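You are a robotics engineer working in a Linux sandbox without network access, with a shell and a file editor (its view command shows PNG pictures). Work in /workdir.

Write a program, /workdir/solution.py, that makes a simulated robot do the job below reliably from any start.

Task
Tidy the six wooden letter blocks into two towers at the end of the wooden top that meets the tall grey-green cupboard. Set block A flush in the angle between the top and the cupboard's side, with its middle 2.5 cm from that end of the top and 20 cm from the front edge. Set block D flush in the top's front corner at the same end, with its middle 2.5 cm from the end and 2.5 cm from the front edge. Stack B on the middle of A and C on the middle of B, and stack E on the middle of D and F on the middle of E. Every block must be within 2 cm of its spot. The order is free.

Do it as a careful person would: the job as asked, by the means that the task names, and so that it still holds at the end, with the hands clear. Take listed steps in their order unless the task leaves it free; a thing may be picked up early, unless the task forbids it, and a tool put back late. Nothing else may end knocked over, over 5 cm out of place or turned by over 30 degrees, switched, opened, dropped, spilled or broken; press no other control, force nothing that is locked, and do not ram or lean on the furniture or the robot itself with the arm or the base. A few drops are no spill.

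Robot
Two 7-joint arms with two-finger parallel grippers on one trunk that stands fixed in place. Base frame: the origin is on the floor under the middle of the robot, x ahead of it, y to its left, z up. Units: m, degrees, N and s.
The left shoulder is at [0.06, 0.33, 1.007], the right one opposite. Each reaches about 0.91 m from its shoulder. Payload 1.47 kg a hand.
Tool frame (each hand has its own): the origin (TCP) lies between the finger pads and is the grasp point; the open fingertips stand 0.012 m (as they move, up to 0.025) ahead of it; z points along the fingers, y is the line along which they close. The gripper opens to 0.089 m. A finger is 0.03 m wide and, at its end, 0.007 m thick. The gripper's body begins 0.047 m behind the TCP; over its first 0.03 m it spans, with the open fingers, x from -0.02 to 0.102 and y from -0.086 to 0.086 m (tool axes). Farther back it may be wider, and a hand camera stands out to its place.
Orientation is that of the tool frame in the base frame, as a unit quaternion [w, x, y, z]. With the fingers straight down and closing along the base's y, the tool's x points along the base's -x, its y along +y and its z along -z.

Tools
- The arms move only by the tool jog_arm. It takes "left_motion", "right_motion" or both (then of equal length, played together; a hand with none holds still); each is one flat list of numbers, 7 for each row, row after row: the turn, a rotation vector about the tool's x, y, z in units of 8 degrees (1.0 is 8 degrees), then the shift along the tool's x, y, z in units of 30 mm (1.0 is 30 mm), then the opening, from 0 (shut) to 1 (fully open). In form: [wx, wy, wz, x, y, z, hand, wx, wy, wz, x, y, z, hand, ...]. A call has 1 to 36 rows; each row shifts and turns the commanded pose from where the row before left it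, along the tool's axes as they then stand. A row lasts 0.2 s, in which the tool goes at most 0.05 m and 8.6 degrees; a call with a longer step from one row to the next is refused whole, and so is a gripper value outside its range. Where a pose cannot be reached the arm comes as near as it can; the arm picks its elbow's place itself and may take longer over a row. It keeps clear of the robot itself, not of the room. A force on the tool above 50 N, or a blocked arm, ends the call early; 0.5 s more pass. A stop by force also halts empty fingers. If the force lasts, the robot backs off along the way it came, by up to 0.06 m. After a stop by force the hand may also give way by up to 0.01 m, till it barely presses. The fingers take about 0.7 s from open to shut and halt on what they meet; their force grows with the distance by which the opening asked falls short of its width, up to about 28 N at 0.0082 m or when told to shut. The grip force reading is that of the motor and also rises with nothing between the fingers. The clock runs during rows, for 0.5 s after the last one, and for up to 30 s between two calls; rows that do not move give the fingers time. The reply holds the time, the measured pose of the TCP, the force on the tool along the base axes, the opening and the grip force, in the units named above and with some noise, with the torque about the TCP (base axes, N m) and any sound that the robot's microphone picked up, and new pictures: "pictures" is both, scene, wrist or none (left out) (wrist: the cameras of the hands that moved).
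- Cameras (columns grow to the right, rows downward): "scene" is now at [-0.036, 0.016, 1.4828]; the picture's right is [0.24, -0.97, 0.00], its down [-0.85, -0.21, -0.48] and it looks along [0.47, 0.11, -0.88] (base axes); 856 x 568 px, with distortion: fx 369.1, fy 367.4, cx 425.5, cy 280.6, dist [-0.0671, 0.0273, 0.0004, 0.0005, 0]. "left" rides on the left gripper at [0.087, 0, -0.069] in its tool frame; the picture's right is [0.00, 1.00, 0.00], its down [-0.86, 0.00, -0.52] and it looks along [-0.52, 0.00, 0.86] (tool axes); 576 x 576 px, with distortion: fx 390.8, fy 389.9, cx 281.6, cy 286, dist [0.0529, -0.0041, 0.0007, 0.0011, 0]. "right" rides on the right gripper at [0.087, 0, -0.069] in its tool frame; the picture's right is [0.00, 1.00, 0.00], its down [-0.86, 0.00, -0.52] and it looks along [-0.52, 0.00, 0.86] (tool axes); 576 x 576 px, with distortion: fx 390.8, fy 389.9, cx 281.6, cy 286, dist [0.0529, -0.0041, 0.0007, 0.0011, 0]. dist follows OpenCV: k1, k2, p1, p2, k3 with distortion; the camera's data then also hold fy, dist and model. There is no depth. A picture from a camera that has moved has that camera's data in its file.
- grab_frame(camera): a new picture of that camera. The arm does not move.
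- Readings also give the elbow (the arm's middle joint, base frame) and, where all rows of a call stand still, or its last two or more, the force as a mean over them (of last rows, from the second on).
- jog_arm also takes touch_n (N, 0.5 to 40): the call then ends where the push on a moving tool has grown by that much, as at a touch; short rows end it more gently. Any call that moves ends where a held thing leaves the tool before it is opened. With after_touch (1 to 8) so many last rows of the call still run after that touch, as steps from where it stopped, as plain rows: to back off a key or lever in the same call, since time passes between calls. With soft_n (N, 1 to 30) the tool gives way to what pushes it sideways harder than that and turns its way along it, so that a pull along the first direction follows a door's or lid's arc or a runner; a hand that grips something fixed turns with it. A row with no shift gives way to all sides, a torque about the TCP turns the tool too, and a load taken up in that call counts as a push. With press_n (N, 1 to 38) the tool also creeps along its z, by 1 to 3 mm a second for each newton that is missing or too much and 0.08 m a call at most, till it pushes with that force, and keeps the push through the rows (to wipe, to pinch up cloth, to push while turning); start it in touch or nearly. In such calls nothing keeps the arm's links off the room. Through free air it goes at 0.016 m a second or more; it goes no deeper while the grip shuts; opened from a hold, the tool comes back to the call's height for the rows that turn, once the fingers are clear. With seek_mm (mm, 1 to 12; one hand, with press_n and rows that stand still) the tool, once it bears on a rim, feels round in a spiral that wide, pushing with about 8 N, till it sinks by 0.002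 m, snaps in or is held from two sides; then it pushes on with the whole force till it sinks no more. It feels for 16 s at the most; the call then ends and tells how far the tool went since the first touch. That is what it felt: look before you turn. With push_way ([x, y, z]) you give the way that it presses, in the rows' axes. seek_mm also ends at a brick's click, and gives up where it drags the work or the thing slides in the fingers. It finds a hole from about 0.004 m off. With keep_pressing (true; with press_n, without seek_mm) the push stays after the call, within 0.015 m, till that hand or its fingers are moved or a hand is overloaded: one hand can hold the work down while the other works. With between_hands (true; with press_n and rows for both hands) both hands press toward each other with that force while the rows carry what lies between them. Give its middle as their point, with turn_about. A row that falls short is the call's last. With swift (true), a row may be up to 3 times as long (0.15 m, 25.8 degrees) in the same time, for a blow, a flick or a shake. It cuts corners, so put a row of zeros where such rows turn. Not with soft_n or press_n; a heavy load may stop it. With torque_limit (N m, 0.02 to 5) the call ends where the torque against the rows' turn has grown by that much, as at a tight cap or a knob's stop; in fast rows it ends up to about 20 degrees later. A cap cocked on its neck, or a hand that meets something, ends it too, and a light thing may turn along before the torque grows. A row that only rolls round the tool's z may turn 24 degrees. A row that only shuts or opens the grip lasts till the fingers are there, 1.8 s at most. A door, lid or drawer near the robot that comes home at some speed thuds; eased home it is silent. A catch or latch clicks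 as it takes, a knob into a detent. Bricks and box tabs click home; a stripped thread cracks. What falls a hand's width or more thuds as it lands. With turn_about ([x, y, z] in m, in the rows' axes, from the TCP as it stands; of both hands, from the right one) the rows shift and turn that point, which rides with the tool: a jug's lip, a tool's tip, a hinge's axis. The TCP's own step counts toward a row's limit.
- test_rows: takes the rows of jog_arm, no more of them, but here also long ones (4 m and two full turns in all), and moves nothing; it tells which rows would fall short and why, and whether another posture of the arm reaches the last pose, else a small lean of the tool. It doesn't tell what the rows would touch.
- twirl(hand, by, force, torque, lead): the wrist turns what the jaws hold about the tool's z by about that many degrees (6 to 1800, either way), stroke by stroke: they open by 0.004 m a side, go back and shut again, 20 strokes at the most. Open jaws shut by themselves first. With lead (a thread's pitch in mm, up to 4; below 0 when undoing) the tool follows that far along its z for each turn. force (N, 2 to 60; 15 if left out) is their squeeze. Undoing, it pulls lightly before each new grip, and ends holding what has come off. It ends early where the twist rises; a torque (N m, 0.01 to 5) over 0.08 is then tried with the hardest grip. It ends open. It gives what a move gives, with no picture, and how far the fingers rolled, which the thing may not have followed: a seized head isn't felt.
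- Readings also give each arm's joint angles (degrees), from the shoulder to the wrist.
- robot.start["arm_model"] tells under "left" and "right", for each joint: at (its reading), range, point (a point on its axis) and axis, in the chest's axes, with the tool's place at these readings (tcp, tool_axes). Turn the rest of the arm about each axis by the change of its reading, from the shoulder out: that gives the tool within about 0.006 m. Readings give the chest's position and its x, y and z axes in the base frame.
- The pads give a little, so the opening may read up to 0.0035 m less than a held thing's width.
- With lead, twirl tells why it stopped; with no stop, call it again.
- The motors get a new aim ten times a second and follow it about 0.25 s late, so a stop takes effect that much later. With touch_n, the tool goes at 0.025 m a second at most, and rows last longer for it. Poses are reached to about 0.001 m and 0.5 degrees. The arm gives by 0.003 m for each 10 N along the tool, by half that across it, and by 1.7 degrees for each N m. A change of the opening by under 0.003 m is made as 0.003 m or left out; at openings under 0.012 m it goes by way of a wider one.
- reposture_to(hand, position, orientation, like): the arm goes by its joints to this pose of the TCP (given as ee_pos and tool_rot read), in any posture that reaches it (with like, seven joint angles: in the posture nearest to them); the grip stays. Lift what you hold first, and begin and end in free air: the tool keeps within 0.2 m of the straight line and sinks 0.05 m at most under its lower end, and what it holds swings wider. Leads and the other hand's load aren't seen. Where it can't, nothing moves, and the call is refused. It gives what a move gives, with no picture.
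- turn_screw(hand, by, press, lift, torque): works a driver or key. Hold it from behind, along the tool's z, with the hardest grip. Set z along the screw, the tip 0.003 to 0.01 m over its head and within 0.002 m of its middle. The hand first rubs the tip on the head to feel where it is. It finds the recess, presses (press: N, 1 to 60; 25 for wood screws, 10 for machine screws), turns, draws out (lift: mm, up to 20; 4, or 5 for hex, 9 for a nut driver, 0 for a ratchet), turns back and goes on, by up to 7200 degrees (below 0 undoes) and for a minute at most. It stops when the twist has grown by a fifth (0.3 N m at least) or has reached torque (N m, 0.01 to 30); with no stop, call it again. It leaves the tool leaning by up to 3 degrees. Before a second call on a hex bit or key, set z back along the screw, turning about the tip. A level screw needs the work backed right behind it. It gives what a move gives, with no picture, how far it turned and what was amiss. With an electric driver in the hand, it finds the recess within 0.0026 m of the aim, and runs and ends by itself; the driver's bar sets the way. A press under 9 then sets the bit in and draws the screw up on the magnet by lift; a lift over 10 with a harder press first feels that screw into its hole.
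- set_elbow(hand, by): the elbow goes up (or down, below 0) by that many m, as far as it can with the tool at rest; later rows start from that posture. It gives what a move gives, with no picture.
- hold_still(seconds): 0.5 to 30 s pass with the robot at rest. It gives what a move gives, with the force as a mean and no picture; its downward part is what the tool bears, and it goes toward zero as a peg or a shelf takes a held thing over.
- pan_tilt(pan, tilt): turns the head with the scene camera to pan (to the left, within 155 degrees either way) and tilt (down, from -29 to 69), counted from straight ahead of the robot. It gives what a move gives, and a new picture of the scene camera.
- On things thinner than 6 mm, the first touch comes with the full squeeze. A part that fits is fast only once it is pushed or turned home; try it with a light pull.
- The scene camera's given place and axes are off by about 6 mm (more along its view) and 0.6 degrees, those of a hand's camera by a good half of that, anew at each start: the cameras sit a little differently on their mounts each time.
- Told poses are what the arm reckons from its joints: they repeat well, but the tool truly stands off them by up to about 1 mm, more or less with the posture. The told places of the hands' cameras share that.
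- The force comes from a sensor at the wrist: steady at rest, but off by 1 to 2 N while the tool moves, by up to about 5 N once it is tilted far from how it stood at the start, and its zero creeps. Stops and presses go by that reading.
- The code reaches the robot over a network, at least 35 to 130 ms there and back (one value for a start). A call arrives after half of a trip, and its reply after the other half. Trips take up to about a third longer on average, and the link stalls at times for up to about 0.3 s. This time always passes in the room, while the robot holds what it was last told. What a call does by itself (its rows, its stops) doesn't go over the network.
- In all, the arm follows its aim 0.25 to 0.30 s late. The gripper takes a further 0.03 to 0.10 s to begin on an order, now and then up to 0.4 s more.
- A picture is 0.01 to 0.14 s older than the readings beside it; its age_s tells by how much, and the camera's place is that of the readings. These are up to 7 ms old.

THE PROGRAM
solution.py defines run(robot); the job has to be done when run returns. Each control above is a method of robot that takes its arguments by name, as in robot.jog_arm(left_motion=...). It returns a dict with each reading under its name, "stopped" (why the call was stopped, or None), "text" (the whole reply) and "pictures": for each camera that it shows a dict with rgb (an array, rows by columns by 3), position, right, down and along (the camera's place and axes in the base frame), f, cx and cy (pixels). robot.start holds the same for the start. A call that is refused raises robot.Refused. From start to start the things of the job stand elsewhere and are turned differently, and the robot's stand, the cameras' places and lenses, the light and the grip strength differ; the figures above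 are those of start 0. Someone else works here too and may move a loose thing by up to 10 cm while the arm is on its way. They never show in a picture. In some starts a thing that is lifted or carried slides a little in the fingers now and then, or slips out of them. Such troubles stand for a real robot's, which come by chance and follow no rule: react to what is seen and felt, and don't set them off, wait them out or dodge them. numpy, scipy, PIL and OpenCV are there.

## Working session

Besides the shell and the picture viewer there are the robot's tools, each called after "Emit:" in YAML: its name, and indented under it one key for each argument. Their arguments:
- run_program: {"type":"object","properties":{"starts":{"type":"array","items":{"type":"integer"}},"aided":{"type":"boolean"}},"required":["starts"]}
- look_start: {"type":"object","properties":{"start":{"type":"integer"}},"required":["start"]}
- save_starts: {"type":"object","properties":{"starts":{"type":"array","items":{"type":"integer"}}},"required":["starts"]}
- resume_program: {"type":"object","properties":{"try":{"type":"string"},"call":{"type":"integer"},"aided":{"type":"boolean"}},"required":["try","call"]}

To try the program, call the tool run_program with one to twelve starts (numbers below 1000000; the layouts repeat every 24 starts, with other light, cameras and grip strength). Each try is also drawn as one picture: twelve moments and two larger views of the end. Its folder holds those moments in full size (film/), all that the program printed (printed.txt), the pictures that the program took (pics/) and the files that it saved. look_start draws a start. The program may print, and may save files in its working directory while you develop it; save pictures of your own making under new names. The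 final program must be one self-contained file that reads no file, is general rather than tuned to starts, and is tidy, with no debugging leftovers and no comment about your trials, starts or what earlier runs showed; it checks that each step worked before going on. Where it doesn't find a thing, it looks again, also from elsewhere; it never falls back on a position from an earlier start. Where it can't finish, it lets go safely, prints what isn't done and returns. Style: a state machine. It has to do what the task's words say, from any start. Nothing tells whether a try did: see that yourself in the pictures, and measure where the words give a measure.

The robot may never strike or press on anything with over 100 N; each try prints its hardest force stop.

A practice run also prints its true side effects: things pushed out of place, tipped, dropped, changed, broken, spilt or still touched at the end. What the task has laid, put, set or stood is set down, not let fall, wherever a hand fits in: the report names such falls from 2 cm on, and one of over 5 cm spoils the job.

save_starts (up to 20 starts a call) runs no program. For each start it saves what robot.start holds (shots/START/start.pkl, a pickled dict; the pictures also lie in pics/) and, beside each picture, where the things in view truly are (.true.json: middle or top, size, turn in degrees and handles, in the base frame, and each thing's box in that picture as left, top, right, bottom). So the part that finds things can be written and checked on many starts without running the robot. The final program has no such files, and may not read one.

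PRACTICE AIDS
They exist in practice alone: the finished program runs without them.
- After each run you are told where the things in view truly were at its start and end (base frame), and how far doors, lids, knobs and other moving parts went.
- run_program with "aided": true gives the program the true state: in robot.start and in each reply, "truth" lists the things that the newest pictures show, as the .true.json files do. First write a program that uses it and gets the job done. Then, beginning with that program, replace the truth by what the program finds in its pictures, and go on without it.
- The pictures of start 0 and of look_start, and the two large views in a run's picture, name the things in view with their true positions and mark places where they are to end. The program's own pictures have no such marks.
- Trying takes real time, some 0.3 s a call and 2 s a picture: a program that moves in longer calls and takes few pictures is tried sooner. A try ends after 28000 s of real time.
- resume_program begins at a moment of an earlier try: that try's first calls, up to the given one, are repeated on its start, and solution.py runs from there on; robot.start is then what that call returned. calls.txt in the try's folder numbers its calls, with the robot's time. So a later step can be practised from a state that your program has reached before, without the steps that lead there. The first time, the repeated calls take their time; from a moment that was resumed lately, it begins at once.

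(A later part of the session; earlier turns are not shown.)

```bash
cd /workdir; cat dev/src/30_bare.py dev/src/40_room.py dev/src/45_survey.py
```

```text
# ---------------------------------------------------------------------------- tumbled blocks
# A block has its letter on the top and, upright, on one side. Its other faces are bare wood.

SIDE_FACE = np.array([[0.0, 0, 1], [1, 0, 0], [0, 1, 0]])  # right, up and outward on the side at +x


def square_scores(views, grid, step):
    """For each point of a level grid, how well the pictures show a bare face there, square to the
    grid: the strength of its four edges, less the detail between them."""
    out, span = round((SIDE / 2 - 0.0009) / step), round(0.028 / step) | 1
    edges, detail, count = np.zeros((2, 2, *grid.shape[:2])), 0.0, 0.5
    for view in views:
        shown = ndimage.minimum_filter(view.sample(grid, view.usable) > 0.99, 2 * span - 3, mode="constant")
        hues = view.sample(grid, view.hues) * np.float32([1, 1.5, 3])
        for axis, order in enumerate([(1, 0, 0), (0, 1, 0)]):
            rise = ndimage.gaussian_filter(hues, (0.0012 / step, 0.0012 / step, 0), order) * 0.003 / step
            edge = length(ndimage.uniform_filter1d(rise, span, 1 - axis))
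            edge = edge / np.sqrt(1 + edge / 0.2)
            edges[axis] += shown * [np.roll(edge, out, axis), np.roll(edge, -out, axis)]
            detail += shown * ndimage.uniform_filter(np.abs(rise[..., 0]), span)
        count += shown
    return (edges.prod(axis=(0, 1)) ** 0.25 - detail) / count


def find_bare_top(views, middle, reach, possible=lambda centres: True):
    """The block, at the level of `middle` and within reach of it, whose outline shows best; or None."""
    best = Block(middle, 0.0)
    for step, yaws in ((0.0015, np.arange(-45, 45, 6)), (0.0005, np.arange(-4, 5))):
        span, found = np.arange(-reach - 0.027, reach + 0.027, step), []
        for yaw in best.yaw + yaws * DEG:
            centres = flat_grid(span, span, 0.0) @ yawed(yaw).T + best.centre
            scores = square_scores(views, centres + UP * SIDE / 2, step) * possible(centres)
            found.append((scores.max(), Block(centres[np.unravel_index(scores.argmax(), scores.shape)], yaw)))
        score, best = max(found, key=lambda candidate: candidate[0])
        reach = 0.003
    return best if score > 0.085 else None


def read_side(views, side, letter):
    """What the pictures show on a block's side at +x: how squarely they face it, whether it bears
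    this letter, and by how many quarter turns the letter is off upright."""
    axes, middle = side.axes @ SIDE_FACE, side.centre + side.axes[:, 0] * SIDE / 2

    def squareness(view):
        way = view.position - middle
        return way @ axes[:, 2] / length(way) * view.sample(FACE @ axes.T + middle, view.usable).min()

    view, shares, readings = max(views, key=squareness), [], []
    for k, x, y in itertools.product(range(4), *[(-0.0015, 0, 0.0015)] * 2):
        points = (FACE @ yawed(k * np.pi / 2).T + [x, y, 0]) @ axes.T + middle
        face = fine_pattern(view.sample(points, view.hues)).reshape(-1, 3)
        shares.append(np.sum((PATTERNS[letter].T @ face) ** 2) / (np.sum(face ** 2) + 0.01))
        readings.append((legibility(face, letter), k))
    return squareness(view), squareness(view) > 0.2 and max(shares) > 0.42, max(readings)[1]


def recognise(view, block, letter):
    """A block whose top shows no letter, by a side letter or its outline near this place; or None."""
    if any(read_side([view], side, letter)[1] for side in block.sides):
        return block
    outline = find_bare_top([view], block.centre, 0.01)
    return outline if outline is None or outline.differs(block) else block


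def side_to_turn_up(views, block, letter, letter_on_top):
    """The bearing of the side that should be the block's top, or None if it stands right."""
    found = [(side.yaw, *read_side(views, side, letter)) for side in block.sides]
    lettered = {yaw: turns for yaw, _, shown, turns in found if shown}
    if letter_on_top:
        return next((yaw for yaw, turns in lettered.items() if turns == 2), None)
    for yaw, turns in lettered.items():  # of two, the true top has the other at its letter's foot
        if any(abs(wrap(other - yaw - turns * np.pi / 2)) < DEG for other in lettered):
            return yaw
    return next(iter(lettered), min(found, key=lambda side: side[1])[0])

# ---------------------------------------------------------------------------- the room

CELL = 0.01
MAP_LOW, MAP_HIGH = np.array([-0.02, 0.0, 0.0]), np.array([0.56, 0.90, 0.13])


class Room:
    """What is known of the furniture. The top's own frame has its origin at the front corner next
    to the cupboard, x into the depth and y away from the cupboard."""

    def __init__(self, corner, yaw):
        self.corner, self.yaw = np.array(corner, float), yaw
        self.cupboard_front = 0.0  # until it is measured, the cupboard may be as deep as the top
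        self.gaps = None           # distance from the other things on the top, cell by cell

    @property
    def height(self):
        return self.corner[2]

    def to_base(self, points):
        return np.asarray(points, float) @ yawed(self.yaw).T + self.corner

    def to_top(self, points):
        return (points - self.corner) @ yawed(self.yaw)

    def spot(self, letter):
        """Where a block's middle is to end."""
        tower = next(tower for tower in TOWERS if letter in tower)
        return self.to_base([*TOWERS[tower], SIDE * (tower.index(letter) + 0.5)])

    def distance(self, points):
        """Distance of points from the top, the cupboard and the other things on the top."""
        local = self.to_top(points)
        x, y, z = local.T
        cupboard = np.hypot(np.maximum(self.cupboard_front - x, 0), np.maximum(y, 0))
        return np.min([z, cupboard, self.clutter_distance(local)], axis=0)

    def clutter_distance(self, local):
        inside = np.clip(local, MAP_LOW, MAP_HIGH)
        beyond = length(local - inside)
        if self.gaps is None:
            return beyond
        cells = (inside - MAP_LOW) / CELL
        gap = ndimage.map_coordinates(self.gaps, cells.T, order=1, mode="nearest")
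        return np.hypot(gap, beyond)


def find_height(pairs):
    """The height of the level plane on which pairs of pictures agree best, or None."""
    def detail(view):
        grey = np.log(view.rgb.mean(axis=2) + 10)
        band = cv2.GaussianBlur(grey, (0, 0), 1.5) - cv2.GaussianBlur(grey, (0, 0), 5)
        return view.usable * band / (np.sqrt(cv2.GaussianBlur(band * band, (0, 0), 8)) + 0.004)

    heights = np.arange(0.55, min(first.position[2] for first, _ in pairs) - 0.15, 0.004)
    agreement = np.zeros(len(heights))
    for first, second in pairs:
        rows, columns = first.rgb.shape[:2]
        pixels = lattice(np.arange(2, columns, 4), np.arange(2, rows, 4)).reshape(-1, 2)
        here, there = detail(first)[pixels[:, 1], pixels[:, 0]], detail(second)
        rays = first.lift(pixels, first.position[2] - 1) - first.position
        for i, height in enumerate(heights):
            points = first.position + rays * (first.position[2] - height)
            agreement[i] += np.mean(here * second.sample(points, there)) / len(pairs)
    return heights[agreement.argmax()] if agreement.max() - np.median(agreement) > 0.02 else None


def find_corner(view, height):
    """Roughly, the front corner at which the wooden top ends on the right, as a Room; or None."""
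    step, best, room = 0.004, 0.1, None
    for yaw in np.arange(-15, 16, 3) * DEG:
        grid = flat_grid(np.arange(0.1, 1.1, step), np.arange(-0.7, 0.8, step), height) @ yawed(yaw).T
        warmth = view.sample(grid, view.warmth)
        across = np.repeat([[-1 / 4], [1 / 4]], 4, axis=0)
        front = cv2.filter2D(warmth, -1, across * np.full((1, 90), 1 / 90), anchor=(0, 4))
        end = cv2.filter2D(warmth, -1, across.T * np.full((35, 1), 1 / 35), anchor=(4, 0))
        score = np.sqrt(np.maximum(front, 0) * np.maximum(end, 0))
        if score.max() > best:
            best, room = score.max(), Room(grid[np.unravel_index(score.argmax(), score.shape)], yaw)
    return room


def find_cupboard_front(view, room):
    """How far behind the top's front edge the grey-green doors give way to the cupboard's side."""
    depths = np.arange(-0.08, 0.3, 0.002)
    side = room.to_base(lattice(depths, [0.0], np.arange(0.05, 0.25, 0.005))[:, 0])
    colours = np.log(view.sample(side) + 10)
    redness = np.median(colours[..., 0] - colours[..., 1], axis=1)
    rise = ndimage.correlate1d(redness, np.repeat([-1 / 20, 1 / 20], 20), mode="nearest")
    return max(depths[rise.argmax()] - 0.01, 0.0) if rise.max() > 0.02 else None


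def map_clutter(views, room, blocks):
    """For each cell above the top, its distance from things other than these blocks. A cell
    counts as taken unless some picture shows bare wood, or a block, through it."""
    cells = room.to_base(lattice(*[np.arange(low, high + CELL / 2, CELL)
                                   for low, high in zip(MAP_LOW, MAP_HIGH)]))
    taken = np.ones(cells.shape[:3], bool)
    for view in views:
        top = cells[3:, 1:, 0]
        on_top = view.sample(top, view.warmth)[view.sample(top, view.usable) > 0.99]
        if len(on_top) < 200:
            continue
        wood = cv2.blur(view.warmth, (3, 3)) > 0.82 * np.percentile(on_top, 70) - 0.1
        clear_to = 2 * wood * view.usable  # how far each pixel's ray is known to run free
        for block in sorted(blocks, key=lambda block: -length(block.centre - view.position)):
            outline = view.project(block.centre + 1.35 * BLOCK_HULL @ block.axes.T)
            if outline.min() > -500:
                cv2.fillConvexPoly(clear_to, cv2.convexHull(outline.astype(np.int32)),
                                   length(block.centre - view.position) + SIDE)
        doubt = 1 if view.camera in HANDS else 9  # in pixels; the head's camera is not calibrated
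        taken &= view.sample(cells, cv2.erode(clear_to, None, iterations=doubt)) < length(cells - view.position)
    # Near the edges, floor and cupboard show through the air: there only what has a foot counts.
    taken[:5] = taken[:, :4] = False
    for rim in (taken[:10], taken[:, :11]):
        rim[:] = np.logical_and.accumulate(rim, axis=2)
    solid = ndimage.binary_opening(taken, np.ones((2, 2, 2)))
    # Things at the back may have wooden lids, which look like the top: fill in over and behind them.
    back = round((0.28 - MAP_LOW[0]) / CELL)
    solid[back:] = np.logical_or.accumulate(ndimage.maximum_filter(solid[back:], (1, 1, 5)), axis=0)
    return ndimage.distance_transform_edt(~solid) * CELL - CELL / 2


def edge_points(view, room, axis, stations):
    """Points where the wood begins, across the front edge (axis 0) or the end (axis 1). A fourth
    column holds each point's likely error, which grows as the view gets far and flat."""
    if room.to_top(view.position)[axis] < 0.04:
        return np.empty((0, 4))  # from outside, the top's own rim would show as wood too
    strips = flat_grid(stations, np.arange(-0.05, 0.06, 0.0004), 0.0)
    strips = room.to_base(strips if axis else strips[..., [1, 0, 2]])
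    woodiness = view.sample(strips, view.warmth + view.hues[..., 0])  # warmer or brighter
    rise = ndimage.gaussian_filter(woodiness, (1, 3), order=(0, 1))
    rise *= ndimage.minimum_filter(view.sample(strips, view.usable), (9, 25)) > 0.99
    points = strips[np.arange(len(stations)), rise.argmax(axis=1)][rise.max(axis=1) > 0.03]
    errors = 0.0003 + 0.003 * length(points - view.position) ** 2 / (view.position[2] - room.height)
    return np.column_stack([points, errors])


def fit_edges(views, room):
    """The Room that fits the top's two edges in these views, or None if they show too little."""
    front = np.vstack([edge_points(view, room, 0, np.arange(0.02, 0.5, 0.005)) for view in views])
    end = np.vstack([edge_points(view, room, 1, np.arange(0.03, 0.2, 0.003)) for view in views])
    if min(len(front), len(end)) < 15:
        return None

    def candidate(values):
        return Room([*values[:2], room.height], values[2])

    def misfit(values):
        return np.concatenate([candidate(values).to_top(points[:, :3])[:, axis] / points[:, 3]
                               for axis, points in enumerate((front, end))])

    values = [*room.corner[:2], room.yaw]
    for loss in ("soft_l1", "cauchy"):
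        values = least_squares(misfit, values, loss=loss, f_scale=0.7).x
    on_line = np.abs(misfit(values)) < 2
    shares = on_line[:len(front)].mean(), on_line[len(front):].mean()
    return candidate(values) if min(shares) > 0.5 else None


def calibrate(records, mounts, height):
    """Correct the cameras' mounts in place, so that their sightings of the letters agree.
    `records` holds (view, sighting) pairs. Returns the top's height and the misfit in pixels."""
    square = flat_grid([-PANEL / 2, PANEL / 2], [-PANEL / 2, PANEL / 2], 0.0).reshape(-1, 3)
    first_seen = {seen.letter: seen.block for _, seen in reversed(records)}
    letters, cameras = list(first_seen), list(mounts)
    pixels = [view.project(seen.block.centre + UP * SIDE / 2 + seen.size * square @ seen.block.axes.T)
              for view, seen in records]
    spread = np.tile([0.004, 0.004, 0.005] + [0.4 * DEG] * 3, len(cameras))

    def misfit(values):
        for camera, mount in zip(cameras, (values[1:1 + len(spread)] * spread).reshape(-1, 6)):
            mounts[camera][:] = mount
        places = dict(zip(letters, values[1 + len(spread):].reshape(-1, 3)))
        errors = []
        for (view, seen), found in zip(records, pixels):
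            x, y, yaw = places[seen.letter]
            yaw = seen.block.yaw + wrap(yaw - seen.block.yaw, np.pi / 2)
            error = view.project(square @ yawed(yaw).T + [x, y, values[0] + SIDE]) - found
            errors += [error.mean(axis=0), 0.3 * (error - error.mean(axis=0)).ravel()]
        return np.r_[np.concatenate(errors), 0.3 * values[1:1 + len(spread)]]

    values = np.concatenate([[height], np.concatenate([mounts[c] for c in cameras]) / spread]
                            + [[*first_seen[l].centre[:2], first_seen[l].yaw] for l in letters])
    for loss in ("soft_l1", "cauchy"):
        values = least_squares(misfit, values, loss=loss, f_scale=1.0, x_scale="jac", max_nfev=40).x
    errors = misfit(values)[:-len(spread)].reshape(-1, 10)[:, :2]
    return values[0], np.median(length(errors))
```

```bash
cd /workdir; cat dev/src/50_arm.py
```

```text
# ---------------------------------------------------------------------------- arms and routes

ROW_SHIFT, ROW_TURN, MAX_ROWS = 0.03, 8 * DEG, 36
FULL_OPENING = 0.089
CLEARANCE = 0.002  # least gap between the padded model of the arm and anything else
LEEWAY = np.array([[0.006], [0.03]])  # the gaps kept while travelling: to the room, to blocks


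@dataclass
class Pose:
    """A tool pose with level jaws. The camera's side faces `heading`; the wrist leans that way."""
    position: np.ndarray
    heading: float
    lean: float = 0.0

    @property
    def axes(self):
        return yawed(self.heading) @ turn([0, self.lean, 0]) @ np.diag([1.0, -1.0, -1.0])

    @property
    def facing(self):
        return np.array([np.cos(self.heading), np.sin(self.heading), 0.0])

    def shifted(self, by):
        return replace(self, position=self.position + by)

    def at_height(self, z):
        return self.shifted(UP * (z - self.position[2]))


def between(start, end, step=ROW_SHIFT):
    """The poses, one for each row, that lead from start to end."""
    shift, spin, tip = end.position - start.position, end.heading - start.heading, end.lean - start.lean
    count = int(np.ceil(max(length(shift) / step, np.hypot(spin, tip) / ROW_TURN) - 1e-6))
    return [Pose(start.position + shift * t, start.heading + spin * t, start.lean + tip * t)
            for t in np.arange(1, count + 1) / max(count, 1)]


def fingertip_reach(opening):
    return np.interp(opening, [0.04, 0.062, FULL_OPENING], [0.0245, 0.021, 0.012])


def hand_spheres(opening):
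    """The hand as spheres (x, y, z, radius) in the tool frame; all but the fingers are padded."""
    tip, half = fingertip_reach(opening), opening / 2
    one_side = [(x, half + 0.0035, tip - back, 0.004)
                for x in (-0.012, 0, 0.012) for back in (0.004, 0.012)]
    one_side += [(x, half + 0.007, tip - back, 0.008)
                 for x in (-0.009, 0.009) for back in (0.02, 0.032, 0.044)]
    one_side += [(0, half + 0.008, tip - 0.058, 0.021), (0, half + 0.03, -0.07, 0.018),  # linkage
                 (0.004, 0.028, -0.072, 0.03), (0, 0.014, -0.11, 0.04), (0, 0.014, -0.14, 0.042),
                 (0, 0.015, -0.17, 0.044), (0, 0, -0.21, 0.048), (0, 0.008, -0.25, 0.05),  # wrist
                 (-0.052, 0.012, -0.089, 0.011), (-0.052, 0.012, -0.116, 0.011),  # box on the back
                 (0.093, 0.006, -0.079, 0.023), (0.06, 0, -0.11, 0.014)]  # camera and its strut
    return np.vstack([one_side, np.array(one_side) * [1, -1, 1, 1]])


# The forearm as spheres: along it from the wrist, along the wrist's bending axis, padded radius.
FOREARM = np.array([(0, 0.022, 0.05), (0, -0.05, 0.052), (-0.04, -0.06, 0.04), (-0.07, -0.054, 0.04),
                    (-0.1, -0.036, 0.042), (-0.14, 0, 0.054), (-0.2, 0, 0.054), (-0.26, 0, 0.06),
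                    (-0.34, 0, 0.15)])
# A held block as points on its edges, a little inside so that it may rest on its support.
BLOCK_HULL = lattice(*[np.linspace(-1, 1, 3) * (SIDE / 2 - 0.003)] * 3).reshape(-1, 3)


@dataclass
class Route:
    """A checked chain of poses, and the arm's state at its end."""
    poses: list
    end: Pose
    joints: np.ndarray


class Arm:
    """One arm's kinematics, and where its hand was last reported."""

    def __init__(self, hand, start):
        model = start["arm_model"][hand]
        chest, origin = np.array(start["chest axes"]).T, np.array(start["chest position"])
        self.hand = hand
        self.reference = np.radians(model["at"])
        self.limits = np.radians(model["range"]).T + [[6 * DEG], [-6 * DEG]]
        self.pivots = np.array(model["point"]) @ chest.T + origin
        self.hinges = np.array(model["axis"]) @ chest.T
        self.hinges /= length(self.hinges)[:, None]
        self.tcp = chest @ model["tcp"] + origin
        self.tool_axes = chest @ np.array(model["tool_axes"]).T
        self.shoulder, elbow, wrist = self.pivots[[0, 3, 4]]
        self.span = length(elbow - self.shoulder) + length(wrist - elbow) - 0.012
        self.wrist_back = (self.tcp - wrist) @ self.tool_axes[:, 2]
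        self.wrist_aside = length(np.cross(self.tcp - wrist, self.tool_axes[:, 2]))
        self.read(start)
        picture = start["pictures"][hand]
        self.eye = (picture["position"] - self.pose.position) @ self.axes
        self.gaze = (picture["along"] - 0.2 * picture["down"]) @ self.axes  # clear of the fingers

    def read(self, reply):
        w, *xyz = reply[f"{self.hand}_tool_rot"]
        self.axes = Rotation.from_quat([*xyz, w]).as_matrix()
        self.pose = Pose(np.array(reply[f"{self.hand}_ee_pos"]),
                         heading=np.arctan2(self.axes[0, 1], -self.axes[1, 1]),
                         lean=np.arctan2(-self.axes[2, 0], -self.axes[2, 2]))
        self.joints = np.radians(reply[f"{self.hand}_joint angles"])
        self.width = reply[f"{self.hand}_grip_width"]

    @property
    def here(self):
        return Route([], self.pose, self.joints)

    @property
    def holds_block(self):
        return SIDE - 0.0045 < self.width < SIDE * np.sqrt(2)

    def chain(self, joints):
        """The TCP, the tool's axes, and each joint's pivot and hinge."""
        axes, origin = np.eye(3), np.zeros(3)
        pivots, hinges = np.empty((7, 3)), np.empty((7, 3))
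        for i, angle in enumerate(joints - self.reference):
            pivots[i], hinges[i] = axes @ self.pivots[i] + origin, axes @ self.hinges[i]
            axes = axes @ turn(self.hinges[i] * angle)
            origin = pivots[i] - axes @ self.pivots[i]
        return axes @ self.tcp + origin, axes @ self.tool_axes, pivots, hinges

    def reaches(self, pose, slack=0.0):
        along = pose.axes[:, 2]
        way = pose.position - self.wrist_back * along - self.shoulder
        return np.hypot(way @ along, length(np.cross(way, along)) - self.wrist_aside) < self.span + slack

    def step(self, joints, pose):
        """The joints at a nearby pose, by the least motion, and the forearm's spheres; or None."""
        goal_axes = pose.axes
        for _ in range(8):
            tcp, axes, pivots, hinges = self.chain(joints)
            error = np.r_[pose.position - tcp, 0.3 * turn_of(goal_axes @ axes.T)]
            if length(error) < 0.001:
                break
            slopes = np.vstack([np.cross(hinges, tcp - pivots).T, 0.3 * hinges.T])
            joints = joints + slopes.T @ np.linalg.solve(slopes @ slopes.T + 1e-5 * np.eye(6), error)
        else:
            return None
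        forward = hinges[4] * np.sign(hinges[4] @ (pivots[4] - pivots[3]))
        return joints, pivots[4] + FOREARM[:, :2] @ np.array([forward, hinges[5]])

    def homeward(self, point):
        """The level direction from a point to the shoulder."""
        way = (self.shoulder - point) * [1, 1, 0]
        return way / length(way)

    def roll(self, point, heading):
        """How far the wrist is rolled from the middle of its range, where the camera's side
        faces away from the shoulder."""
        return wrap(heading - bearing(point - self.shoulder))

    def looking_at(self, point, heading, lean, distance):
        pose = Pose(point, heading, lean)
        return pose.shifted(-pose.axes @ (self.eye + distance * self.gaze / length(self.gaze)))


class Pilot:
    """Finds routes for one arm among given blocks, with a given opening and load. All its margins
    are less by `slack`, so that a move once begun doesn't fail for a hair's breadth."""

    def __init__(self, arm, room, blocks, opening, load=None, slack=0.0):
        self.arm, self.room, self.blocks, self.slack = arm, room, list(blocks), slack
        self.spheres = hand_spheres(opening)
        if load is not None:
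            hull = BLOCK_HULL @ (turn([0, load.lean, 0]) @ yawed(load.askew)).T + load.offset
            self.spheres = np.vstack([self.spheres, np.column_stack([hull, np.zeros(len(hull))])])

    def gaps(self, pose):
        """Two rows: each sphere's distance from the room, and from the blocks."""
        centres = self.spheres[:, :3] @ pose.axes.T + pose.position
        to_blocks = np.ones(len(centres))
        for block in self.blocks:
            to_blocks = np.minimum(to_blocks, box_distance(centres, block.centre, block.axes, SIDE / 2))
        return np.array([self.room.distance(centres), to_blocks]) - self.spheres[:, 3] + self.slack

    def fits(self, pose):
        return self.arm.reaches(pose, self.slack) and self.gaps(pose).min() > CLEARANCE

    def straight(self, before, *stops, leeway=CLEARANCE):
        """The route that follows `before` straight through these stops, or None. A part that
        starts too close to something may move as long as it comes no closer."""
        poses, last = [], before.end
        for stop in stops:
            poses += between(last, stop)
            last = stop
        allowed = np.minimum(self.gaps(before.end) - 0.001,
                             np.clip(self.gaps(last) - 0.001, CLEARANCE, leeway))
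        for pose in reversed(poses):
            if not self.arm.reaches(pose, self.slack) or (self.gaps(pose) < allowed).any():
                return None
        joints, forearm = self.arm.step(before.joints, before.end) or (before.joints, None)
        if forearm is None:
            return None
        allowed = np.minimum(self.room.distance(forearm) - FOREARM[:, 2] - 0.001, CLEARANCE) - self.slack
        play = (4 if self.slack else 1) * DEG
        low, high = np.minimum(self.arm.limits[0], joints), np.maximum(self.arm.limits[1], joints)
        for pose in poses:
            joints, forearm = self.arm.step(joints, pose) or (joints, None)
            if (forearm is None or (joints < low - play).any() or (joints > high + play).any()
                    or (self.room.distance(forearm) - FOREARM[:, 2] < allowed).any()):
                return None
        return Route(poses, last, joints)

    def above(self, pose, rise):
        """A pose this much higher, drawn back toward the shoulder as far as needed; or None."""
        if rise < 0.001:
            return pose
        home = self.arm.homeward(pose.position)
        raised = (pose.shifted(UP * rise + home * back) for back in np.arange(0, rise + 0.03, 0.02))
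        return next(filter(self.fits, raised), None)

    def travel(self, before, goal):
        """A route to the goal that stays as low as it can, turning the wrist whichever way works,
        directly or by way of the top's front edge, where the hand has room to turn."""
        if not self.fits(goal):
            return None
        start = before.end
        short = wrap(goal.heading - start.heading)
        sideways = np.clip(self.room.to_top(self.arm.shoulder)[1], 0.2, 0.42)
        for depth, rise in itertools.product((None, 0.07, -0.06), (0.0, 0.03, 0.06, 0.1, 0.14)):
            z = max(start.position[2], goal.position[2]) + rise
            for spin in (short, short - np.copysign(2 * np.pi, short)):
                end = replace(goal, heading=start.heading + spin)
                stops = [self.above(pose, z - pose.position[2]) for pose in (start, end)]
                if depth is not None:
                    turning = Pose(self.room.to_base([depth, sideways, 0]), start.heading).at_height(z)
                    stops[1:1] = turning, replace(turning, heading=end.heading)
                route = all(stops) and self.straight(before, *stops, end, leeway=LEEWAY)
                if route:
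                    return route
        return None


# ---------------------------------------------------------------------------- planning a move

LEANS = np.array([0, 13, 26, 33, 40, -13, -26, -38]) * DEG
TWISTS = np.array([0, *np.outer(np.arange(4, 33, 4), [1, -1]).ravel()]) * DEG
FINGER_RISE = SIDE + 0.008  # takes the fingers just over the other blocks
CARRY_RISE = SIDE + 0.028   # the same for a held block, which may slide down in the fingers
NEARLY_DOWN = 0.007        # the last stretch above a support, which is made slowly
LOOK_RISE = 0.075


@dataclass(eq=False)
class Grip:
    """How a block sits in the hand: the lean at which it is level, its middle in the tool, and
    how far it is turned from square to the jaws."""
    lean: float
    offset: np.ndarray
    askew: float = 0.0

    @classmethod
    def leaning(cls, lean, askew=0.0):
        """The deepest grip at this lean that keeps the fingertips off the block's support."""
        lowest = fingertip_reach(SIDE) * np.cos(lean) + 0.016 * abs(np.sin(lean))
        return cls(lean, np.array([0, 0, (lowest + 0.006 - SIDE / 2) / np.cos(lean)]), askew)

    @property
    def width(self):
        return SIDE * (np.cos(self.askew) + abs(np.sin(self.askew)))

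    @property
    def opening(self):
        return self.width + (0.012 if self.askew else 0.02)

    def pose(self, block):
        """The tool's pose on a block, with the camera's side toward the block's own x."""
        pose = Pose(block.centre, block.yaw + self.askew, self.lean)
        return pose.shifted(-pose.axes @ self.offset)


GRIPS = [Grip.leaning(lean) for lean in LEANS]
# Low grips, and grips by a block's upright edges: only for fetching it out of a tight place.
FETCHING_GRIPS = [Grip.leaning(lean, askew * DEG) for lean in (*LEANS, -50 * DEG, -58 * DEG)
                  for askew in (0, 45, 28, -28) if askew or lean < LEANS.min()]
# Pairs of grips that differ by a quarter turn: taking with one and setting with the other tips a block.
TIPPING_GRIPS = [[Grip(lean * DEG, np.array([0, 0, 0.022])) for lean in pair]
                 for pair in ((40, -50), (-50, 40), (33, -57), (-57, 33))]


@dataclass
class Move:
    """One block's way from `source` to `target`. The camera is over their sides at +x."""
    letter: str
    arm: Arm
    grip: Grip
    source: Block
    release: Grip
    target: Block

    def like(self, other):
        return ((self.letter, self.arm, self.grip) == (other.letter, other.arm, other.grip)
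                and abs(wrap(self.source.yaw - other.source.yaw)) < 20 * DEG
                and not self.source.differs(other.source))


def facing_like(pose, other):
    """The pose with its heading unwound to lie nearest the other's."""
    return replace(pose, heading=other.heading + wrap(pose.heading - other.heading))


class Planner:
    """Chooses the arm, the grip and the routes for moving one block among the others."""

    def __init__(self, arms, busy, room, blocks, letter, failed, slack=0.0):
        self.arms, self.busy, self.room, self.slack = arms, busy, room, slack
        self.letter, self.failed = letter, failed
        self.others = [block for name, block in blocks.items() if name != letter]
        self.takings = {}  # the routes onto the block that have been sought

    def empty(self, arm, grip, *also):
        return Pilot(arm, self.room, [*self.others, *also], grip.opening, slack=self.slack)

    def loaded(self, arm, grip):
        return Pilot(arm, self.room, self.others, grip.width, grip, self.slack)

    # The legs of a move. Each continues a route, and gives None where there is no way.

    def to_block(self, arm, before, grip, block):
        pilot = self.empty(arm, grip, block)
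        lookout = pilot.above(grip.pose(block), LOOK_RISE)
        return lookout and pilot.travel(before, lookout)

    def onto_block(self, arm, before, grip, block):
        """Down around a block: from above, or else along the fingers."""
        pilot, grasp = self.empty(arm, grip, block), facing_like(grip.pose(block), before.end)
        return (pilot.straight(before, grasp.shifted(UP * FINGER_RISE), grasp)
                or pilot.straight(before, grasp.shifted(-grasp.axes[:, 2] * 0.055), grasp))

    def to_target(self, arm, before, grip, target):
        """Lift the block, and bring it to where the camera sees the support under it."""
        pilot, pose = self.loaded(arm, grip), grip.pose(target)
        eye = pose.position + pose.axes @ arm.eye - target.centre
        slope = (eye[2] + SIDE / 2) / max(eye @ pose.facing - SIDE / 2, 0.01)
        hover = pilot.above(pose, np.clip(SIDE * slope + 0.004, 0.035, 0.07) if slope < 2 else 0.035)
        held_at = before.end.position + before.end.axes @ grip.offset
        lifted = pilot.above(before.end, max(self.room.height + SIDE / 2 + CARRY_RISE - held_at[2], 0.012))
        lift = hover and lifted and pilot.straight(before, before.end.shifted(UP * 0.012), lifted)
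        carry = lift and pilot.travel(lift, hover)
        return carry and replace(carry, poses=lift.poses + carry.poses)

    def onto_target(self, arm, before, grip, target):
        """To just above the support, with the block level."""
        pose = facing_like(grip.pose(target), before.end)
        return self.loaded(arm, grip).straight(before, pose.shifted(UP * 0.016),
                                               pose.shifted(UP * NEARLY_DOWN))

    def off_block(self, arm, before, grip, block):
        """Take the open fingers off a block, upward or else sideways, to where it can be seen."""
        pilot, pose = self.empty(arm, grip, block), before.end
        for way in (UP * FINGER_RISE, pose.facing * 0.045 + UP * 0.012):
            lookout = pilot.above(pose.shifted(way), LOOK_RISE - way[2])
            route = lookout and pilot.straight(before, pose.shifted(way), lookout)
            if route:
                return route
        return None

    def rehearse_taking(self, arm, grip, block):
        key = arm, grip, block.yaw, *block.centre
        if key not in self.takings:
            route = self.to_block(arm, arm.here, grip, block)
            self.takings[key] = route and self.onto_block(arm, route, grip, block)
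        return self.takings[key]

    def rehearse_setting(self, arm, before, grip, target):
        route = self.to_target(arm, before, grip, target)
        route = route and self.onto_target(arm, route, grip, target)
        route = route and self.empty(arm, grip).straight(route, route.end.shifted(-UP * NEARLY_DOWN))
        return route and self.off_block(arm, route, grip, target)

    # The choices, each with a cost.

    def tightness(self, arm, grip, block):
        """A cost for the hand's nearness to other things at a block; None where it doesn't fit."""
        pilot, pose = self.empty(arm, grip), grip.pose(block)
        if not pilot.fits(pose):
            return None
        centres = pilot.spheres[:, :3] @ pose.axes.T + pose.position
        off_support = centres[:, 2] - pilot.spheres[:, 3] > block.centre[2] - SIDE / 2 + 0.016
        return 200 * max(0.012 - pilot.gaps(pose)[:, off_support].min(), 0)

    def grasps(self, arm, grip, sides):
        costs = [(self.tightness(arm, grip, side), side) for side in sides]
        return [(cost, side) for cost, side in costs if cost is not None]

    def settings(self, arm, grip, target, twists):
        """Ways to set a block on a target: square to it, or twisted where the reach needs that."""
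        found = []
        for twist in twists:
            corner_out = SIDE / 2 * (np.cos(twist) + abs(np.sin(twist)))
            off_end = max(corner_out + 0.001 - self.room.to_top(target.centre)[1], 0)
            centre = target.centre + yawed(self.room.yaw) @ [0, off_end, 0]
            for side in Block(centre, target.yaw + twist).sides:
                cost = self.tightness(arm, grip, side)
                if cost is not None:
                    found.append((cost + abs(twist) / DEG, side))
            if len(found) >= 8:
                break
        return sorted(found, key=lambda choice: choice[0])

    def first_that_works(self, options):
        """Of (cost, Move) pairs, the cheapest Move that can be made all the way; or None."""
        failures = Counter()
        for _, move in sorted(options, key=lambda option: option[0]):
            setting = move.arm, move.release, move.target.yaw, *move.target.centre
            if failures[setting] >= 2 or any(map(move.like, self.failed)):
                continue
            taken = self.rehearse_taking(move.arm, move.grip, move.source)
            if taken:
                if self.rehearse_setting(move.arm, taken, move.release, move.target):
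                    return move
                failures[setting] += 1
        return None

    def options(self, arm, grip, grasps, release, settings):
        """A (cost, Move) pair for each of these grasps with each of these settings."""
        beside_cupboard = self.room.to_top(arm.shoulder)[1] < 0
        base = (2 * abs(grip.lean) + (grip.lean < 0) + bool(grip.askew)
                + (arm is not self.busy) + 0.5 * beside_cupboard)
        for (cost_a, a), (cost_b, b) in itertools.product(grasps, settings):
            spin = abs(arm.roll(a.centre, a.yaw) - arm.roll(b.centre, b.yaw))
            yield base + cost_a + cost_b + 0.4 * spin, Move(self.letter, arm, grip, a, release, b)

    def can_take(self, source, grips):
        return any(self.rehearse_taking(arm, grip, side) for grip in grips for arm in self.arms
                   for _, side in self.grasps(arm, grip, source.sides))

    def plan(self, source, target, twists=(0.0,), grips=GRIPS, suits=lambda move: True):
        """The cheapest Move from source to target that suits and works, or None."""
        options = []
        for arm, grip in itertools.product(self.arms, grips):
            grasps = self.grasps(arm, grip, source.sides)
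            if grasps:
                options += self.options(arm, grip, grasps, grip, self.settings(arm, grip, target, twists))
        return self.first_that_works(option for option in options if suits(option[1]))

    def free_places(self, source, target):
        """Roomy places on the top, clear of the towers, the handiest first."""
        grid = flat_grid(np.arange(0.07, 0.25, 0.03), np.arange(0.13, 0.5, 0.03), SIDE / 2).reshape(-1, 3)
        room_around = self.room.clutter_distance(grid)
        grid = self.room.to_base(grid)
        for block in self.others:
            room_around = np.minimum(room_around, length((grid - block.centre)[:, :2]) - SIDE / 2)
        cost = (length(grid - source.centre) + 1.5 * length(grid - target.centre)
                - 3 * np.minimum(room_around, 0.1))
        return [Block(grid[i], self.room.yaw) for i in np.argsort(cost) if room_around[i] > 0.05]

    def plan_aside(self, source, places, suits=lambda move: True, goes_on=lambda halfway: True):
        """A Move to one of these free places, or None."""
        grips = next((grips for grips in (GRIPS, FETCHING_GRIPS) if self.can_take(source, grips)), [])
        for place in places[:6] + places[6::4][:6]:
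            for yaw in (0, 22 * DEG, -22 * DEG):
                halfway = replace(place, yaw=place.yaw + yaw)
                move = self.plan(source, halfway, grips=grips, suits=suits)
                if move and goes_on(halfway):
                    return move
        return None

    def plan_toward(self, source, target):
        """A Move to the target, or else to a place from which the block can go on to it; as
        square to the target as the arms' reach allows. Or None."""
        places = self.free_places(source, target)
        if not self.can_take(source, GRIPS):
            return self.plan_aside(source, places)
        for most in (0, 8, 16, 32):
            twists = TWISTS[np.abs(TWISTS) <= most * DEG + 1e-6]
            if any(self.settings(arm, grip, target, twists) for arm in self.arms for grip in GRIPS):
                move = self.plan(source, target, twists) or self.plan_aside(
                    source, places, goes_on=lambda halfway: self.plan(halfway, target, twists))
                if move:
                    return move
        return None

    def plan_righting(self, source):
        """A Move that turns a block's side at +x up, or else round to face the robot; or None."""
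        places, options = self.free_places(source, source), []
        for arm, (grip, release) in itertools.product(self.arms, TIPPING_GRIPS):
            grasps = self.grasps(arm, grip, [source.sides[0 if grip.lean > 0 else 2]])
            for place in places[:16:2] if grasps else []:
                settings = self.settings(arm, release, place, [0.0, 45 * DEG])
                options += self.options(arm, grip, grasps, release, settings)

        def faces_robot(move):
            return np.cos(source.yaw + move.target.yaw - move.source.yaw - self.room.yaw) < -0.5

        return self.first_that_works(options) or self.plan_aside(source, places, faces_robot)

    def place_for_held(self, move):
        """A free place on which the block in the hand can be set down, or None."""
        arm, grip = move.arm, move.release
        held = Block(arm.pose.position, arm.pose.heading)
        for place in self.free_places(held, held)[:24:2]:
            settings = [side for _, side in self.settings(arm, grip, place, [0.0, 45 * DEG])]
            for side in sorted(settings, key=lambda side: abs(wrap(side.yaw - held.yaw))):
                if side.apart(move.target) > SIDE and self.rehearse_setting(arm, arm.here, grip, side):
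                    return side
        return None
```

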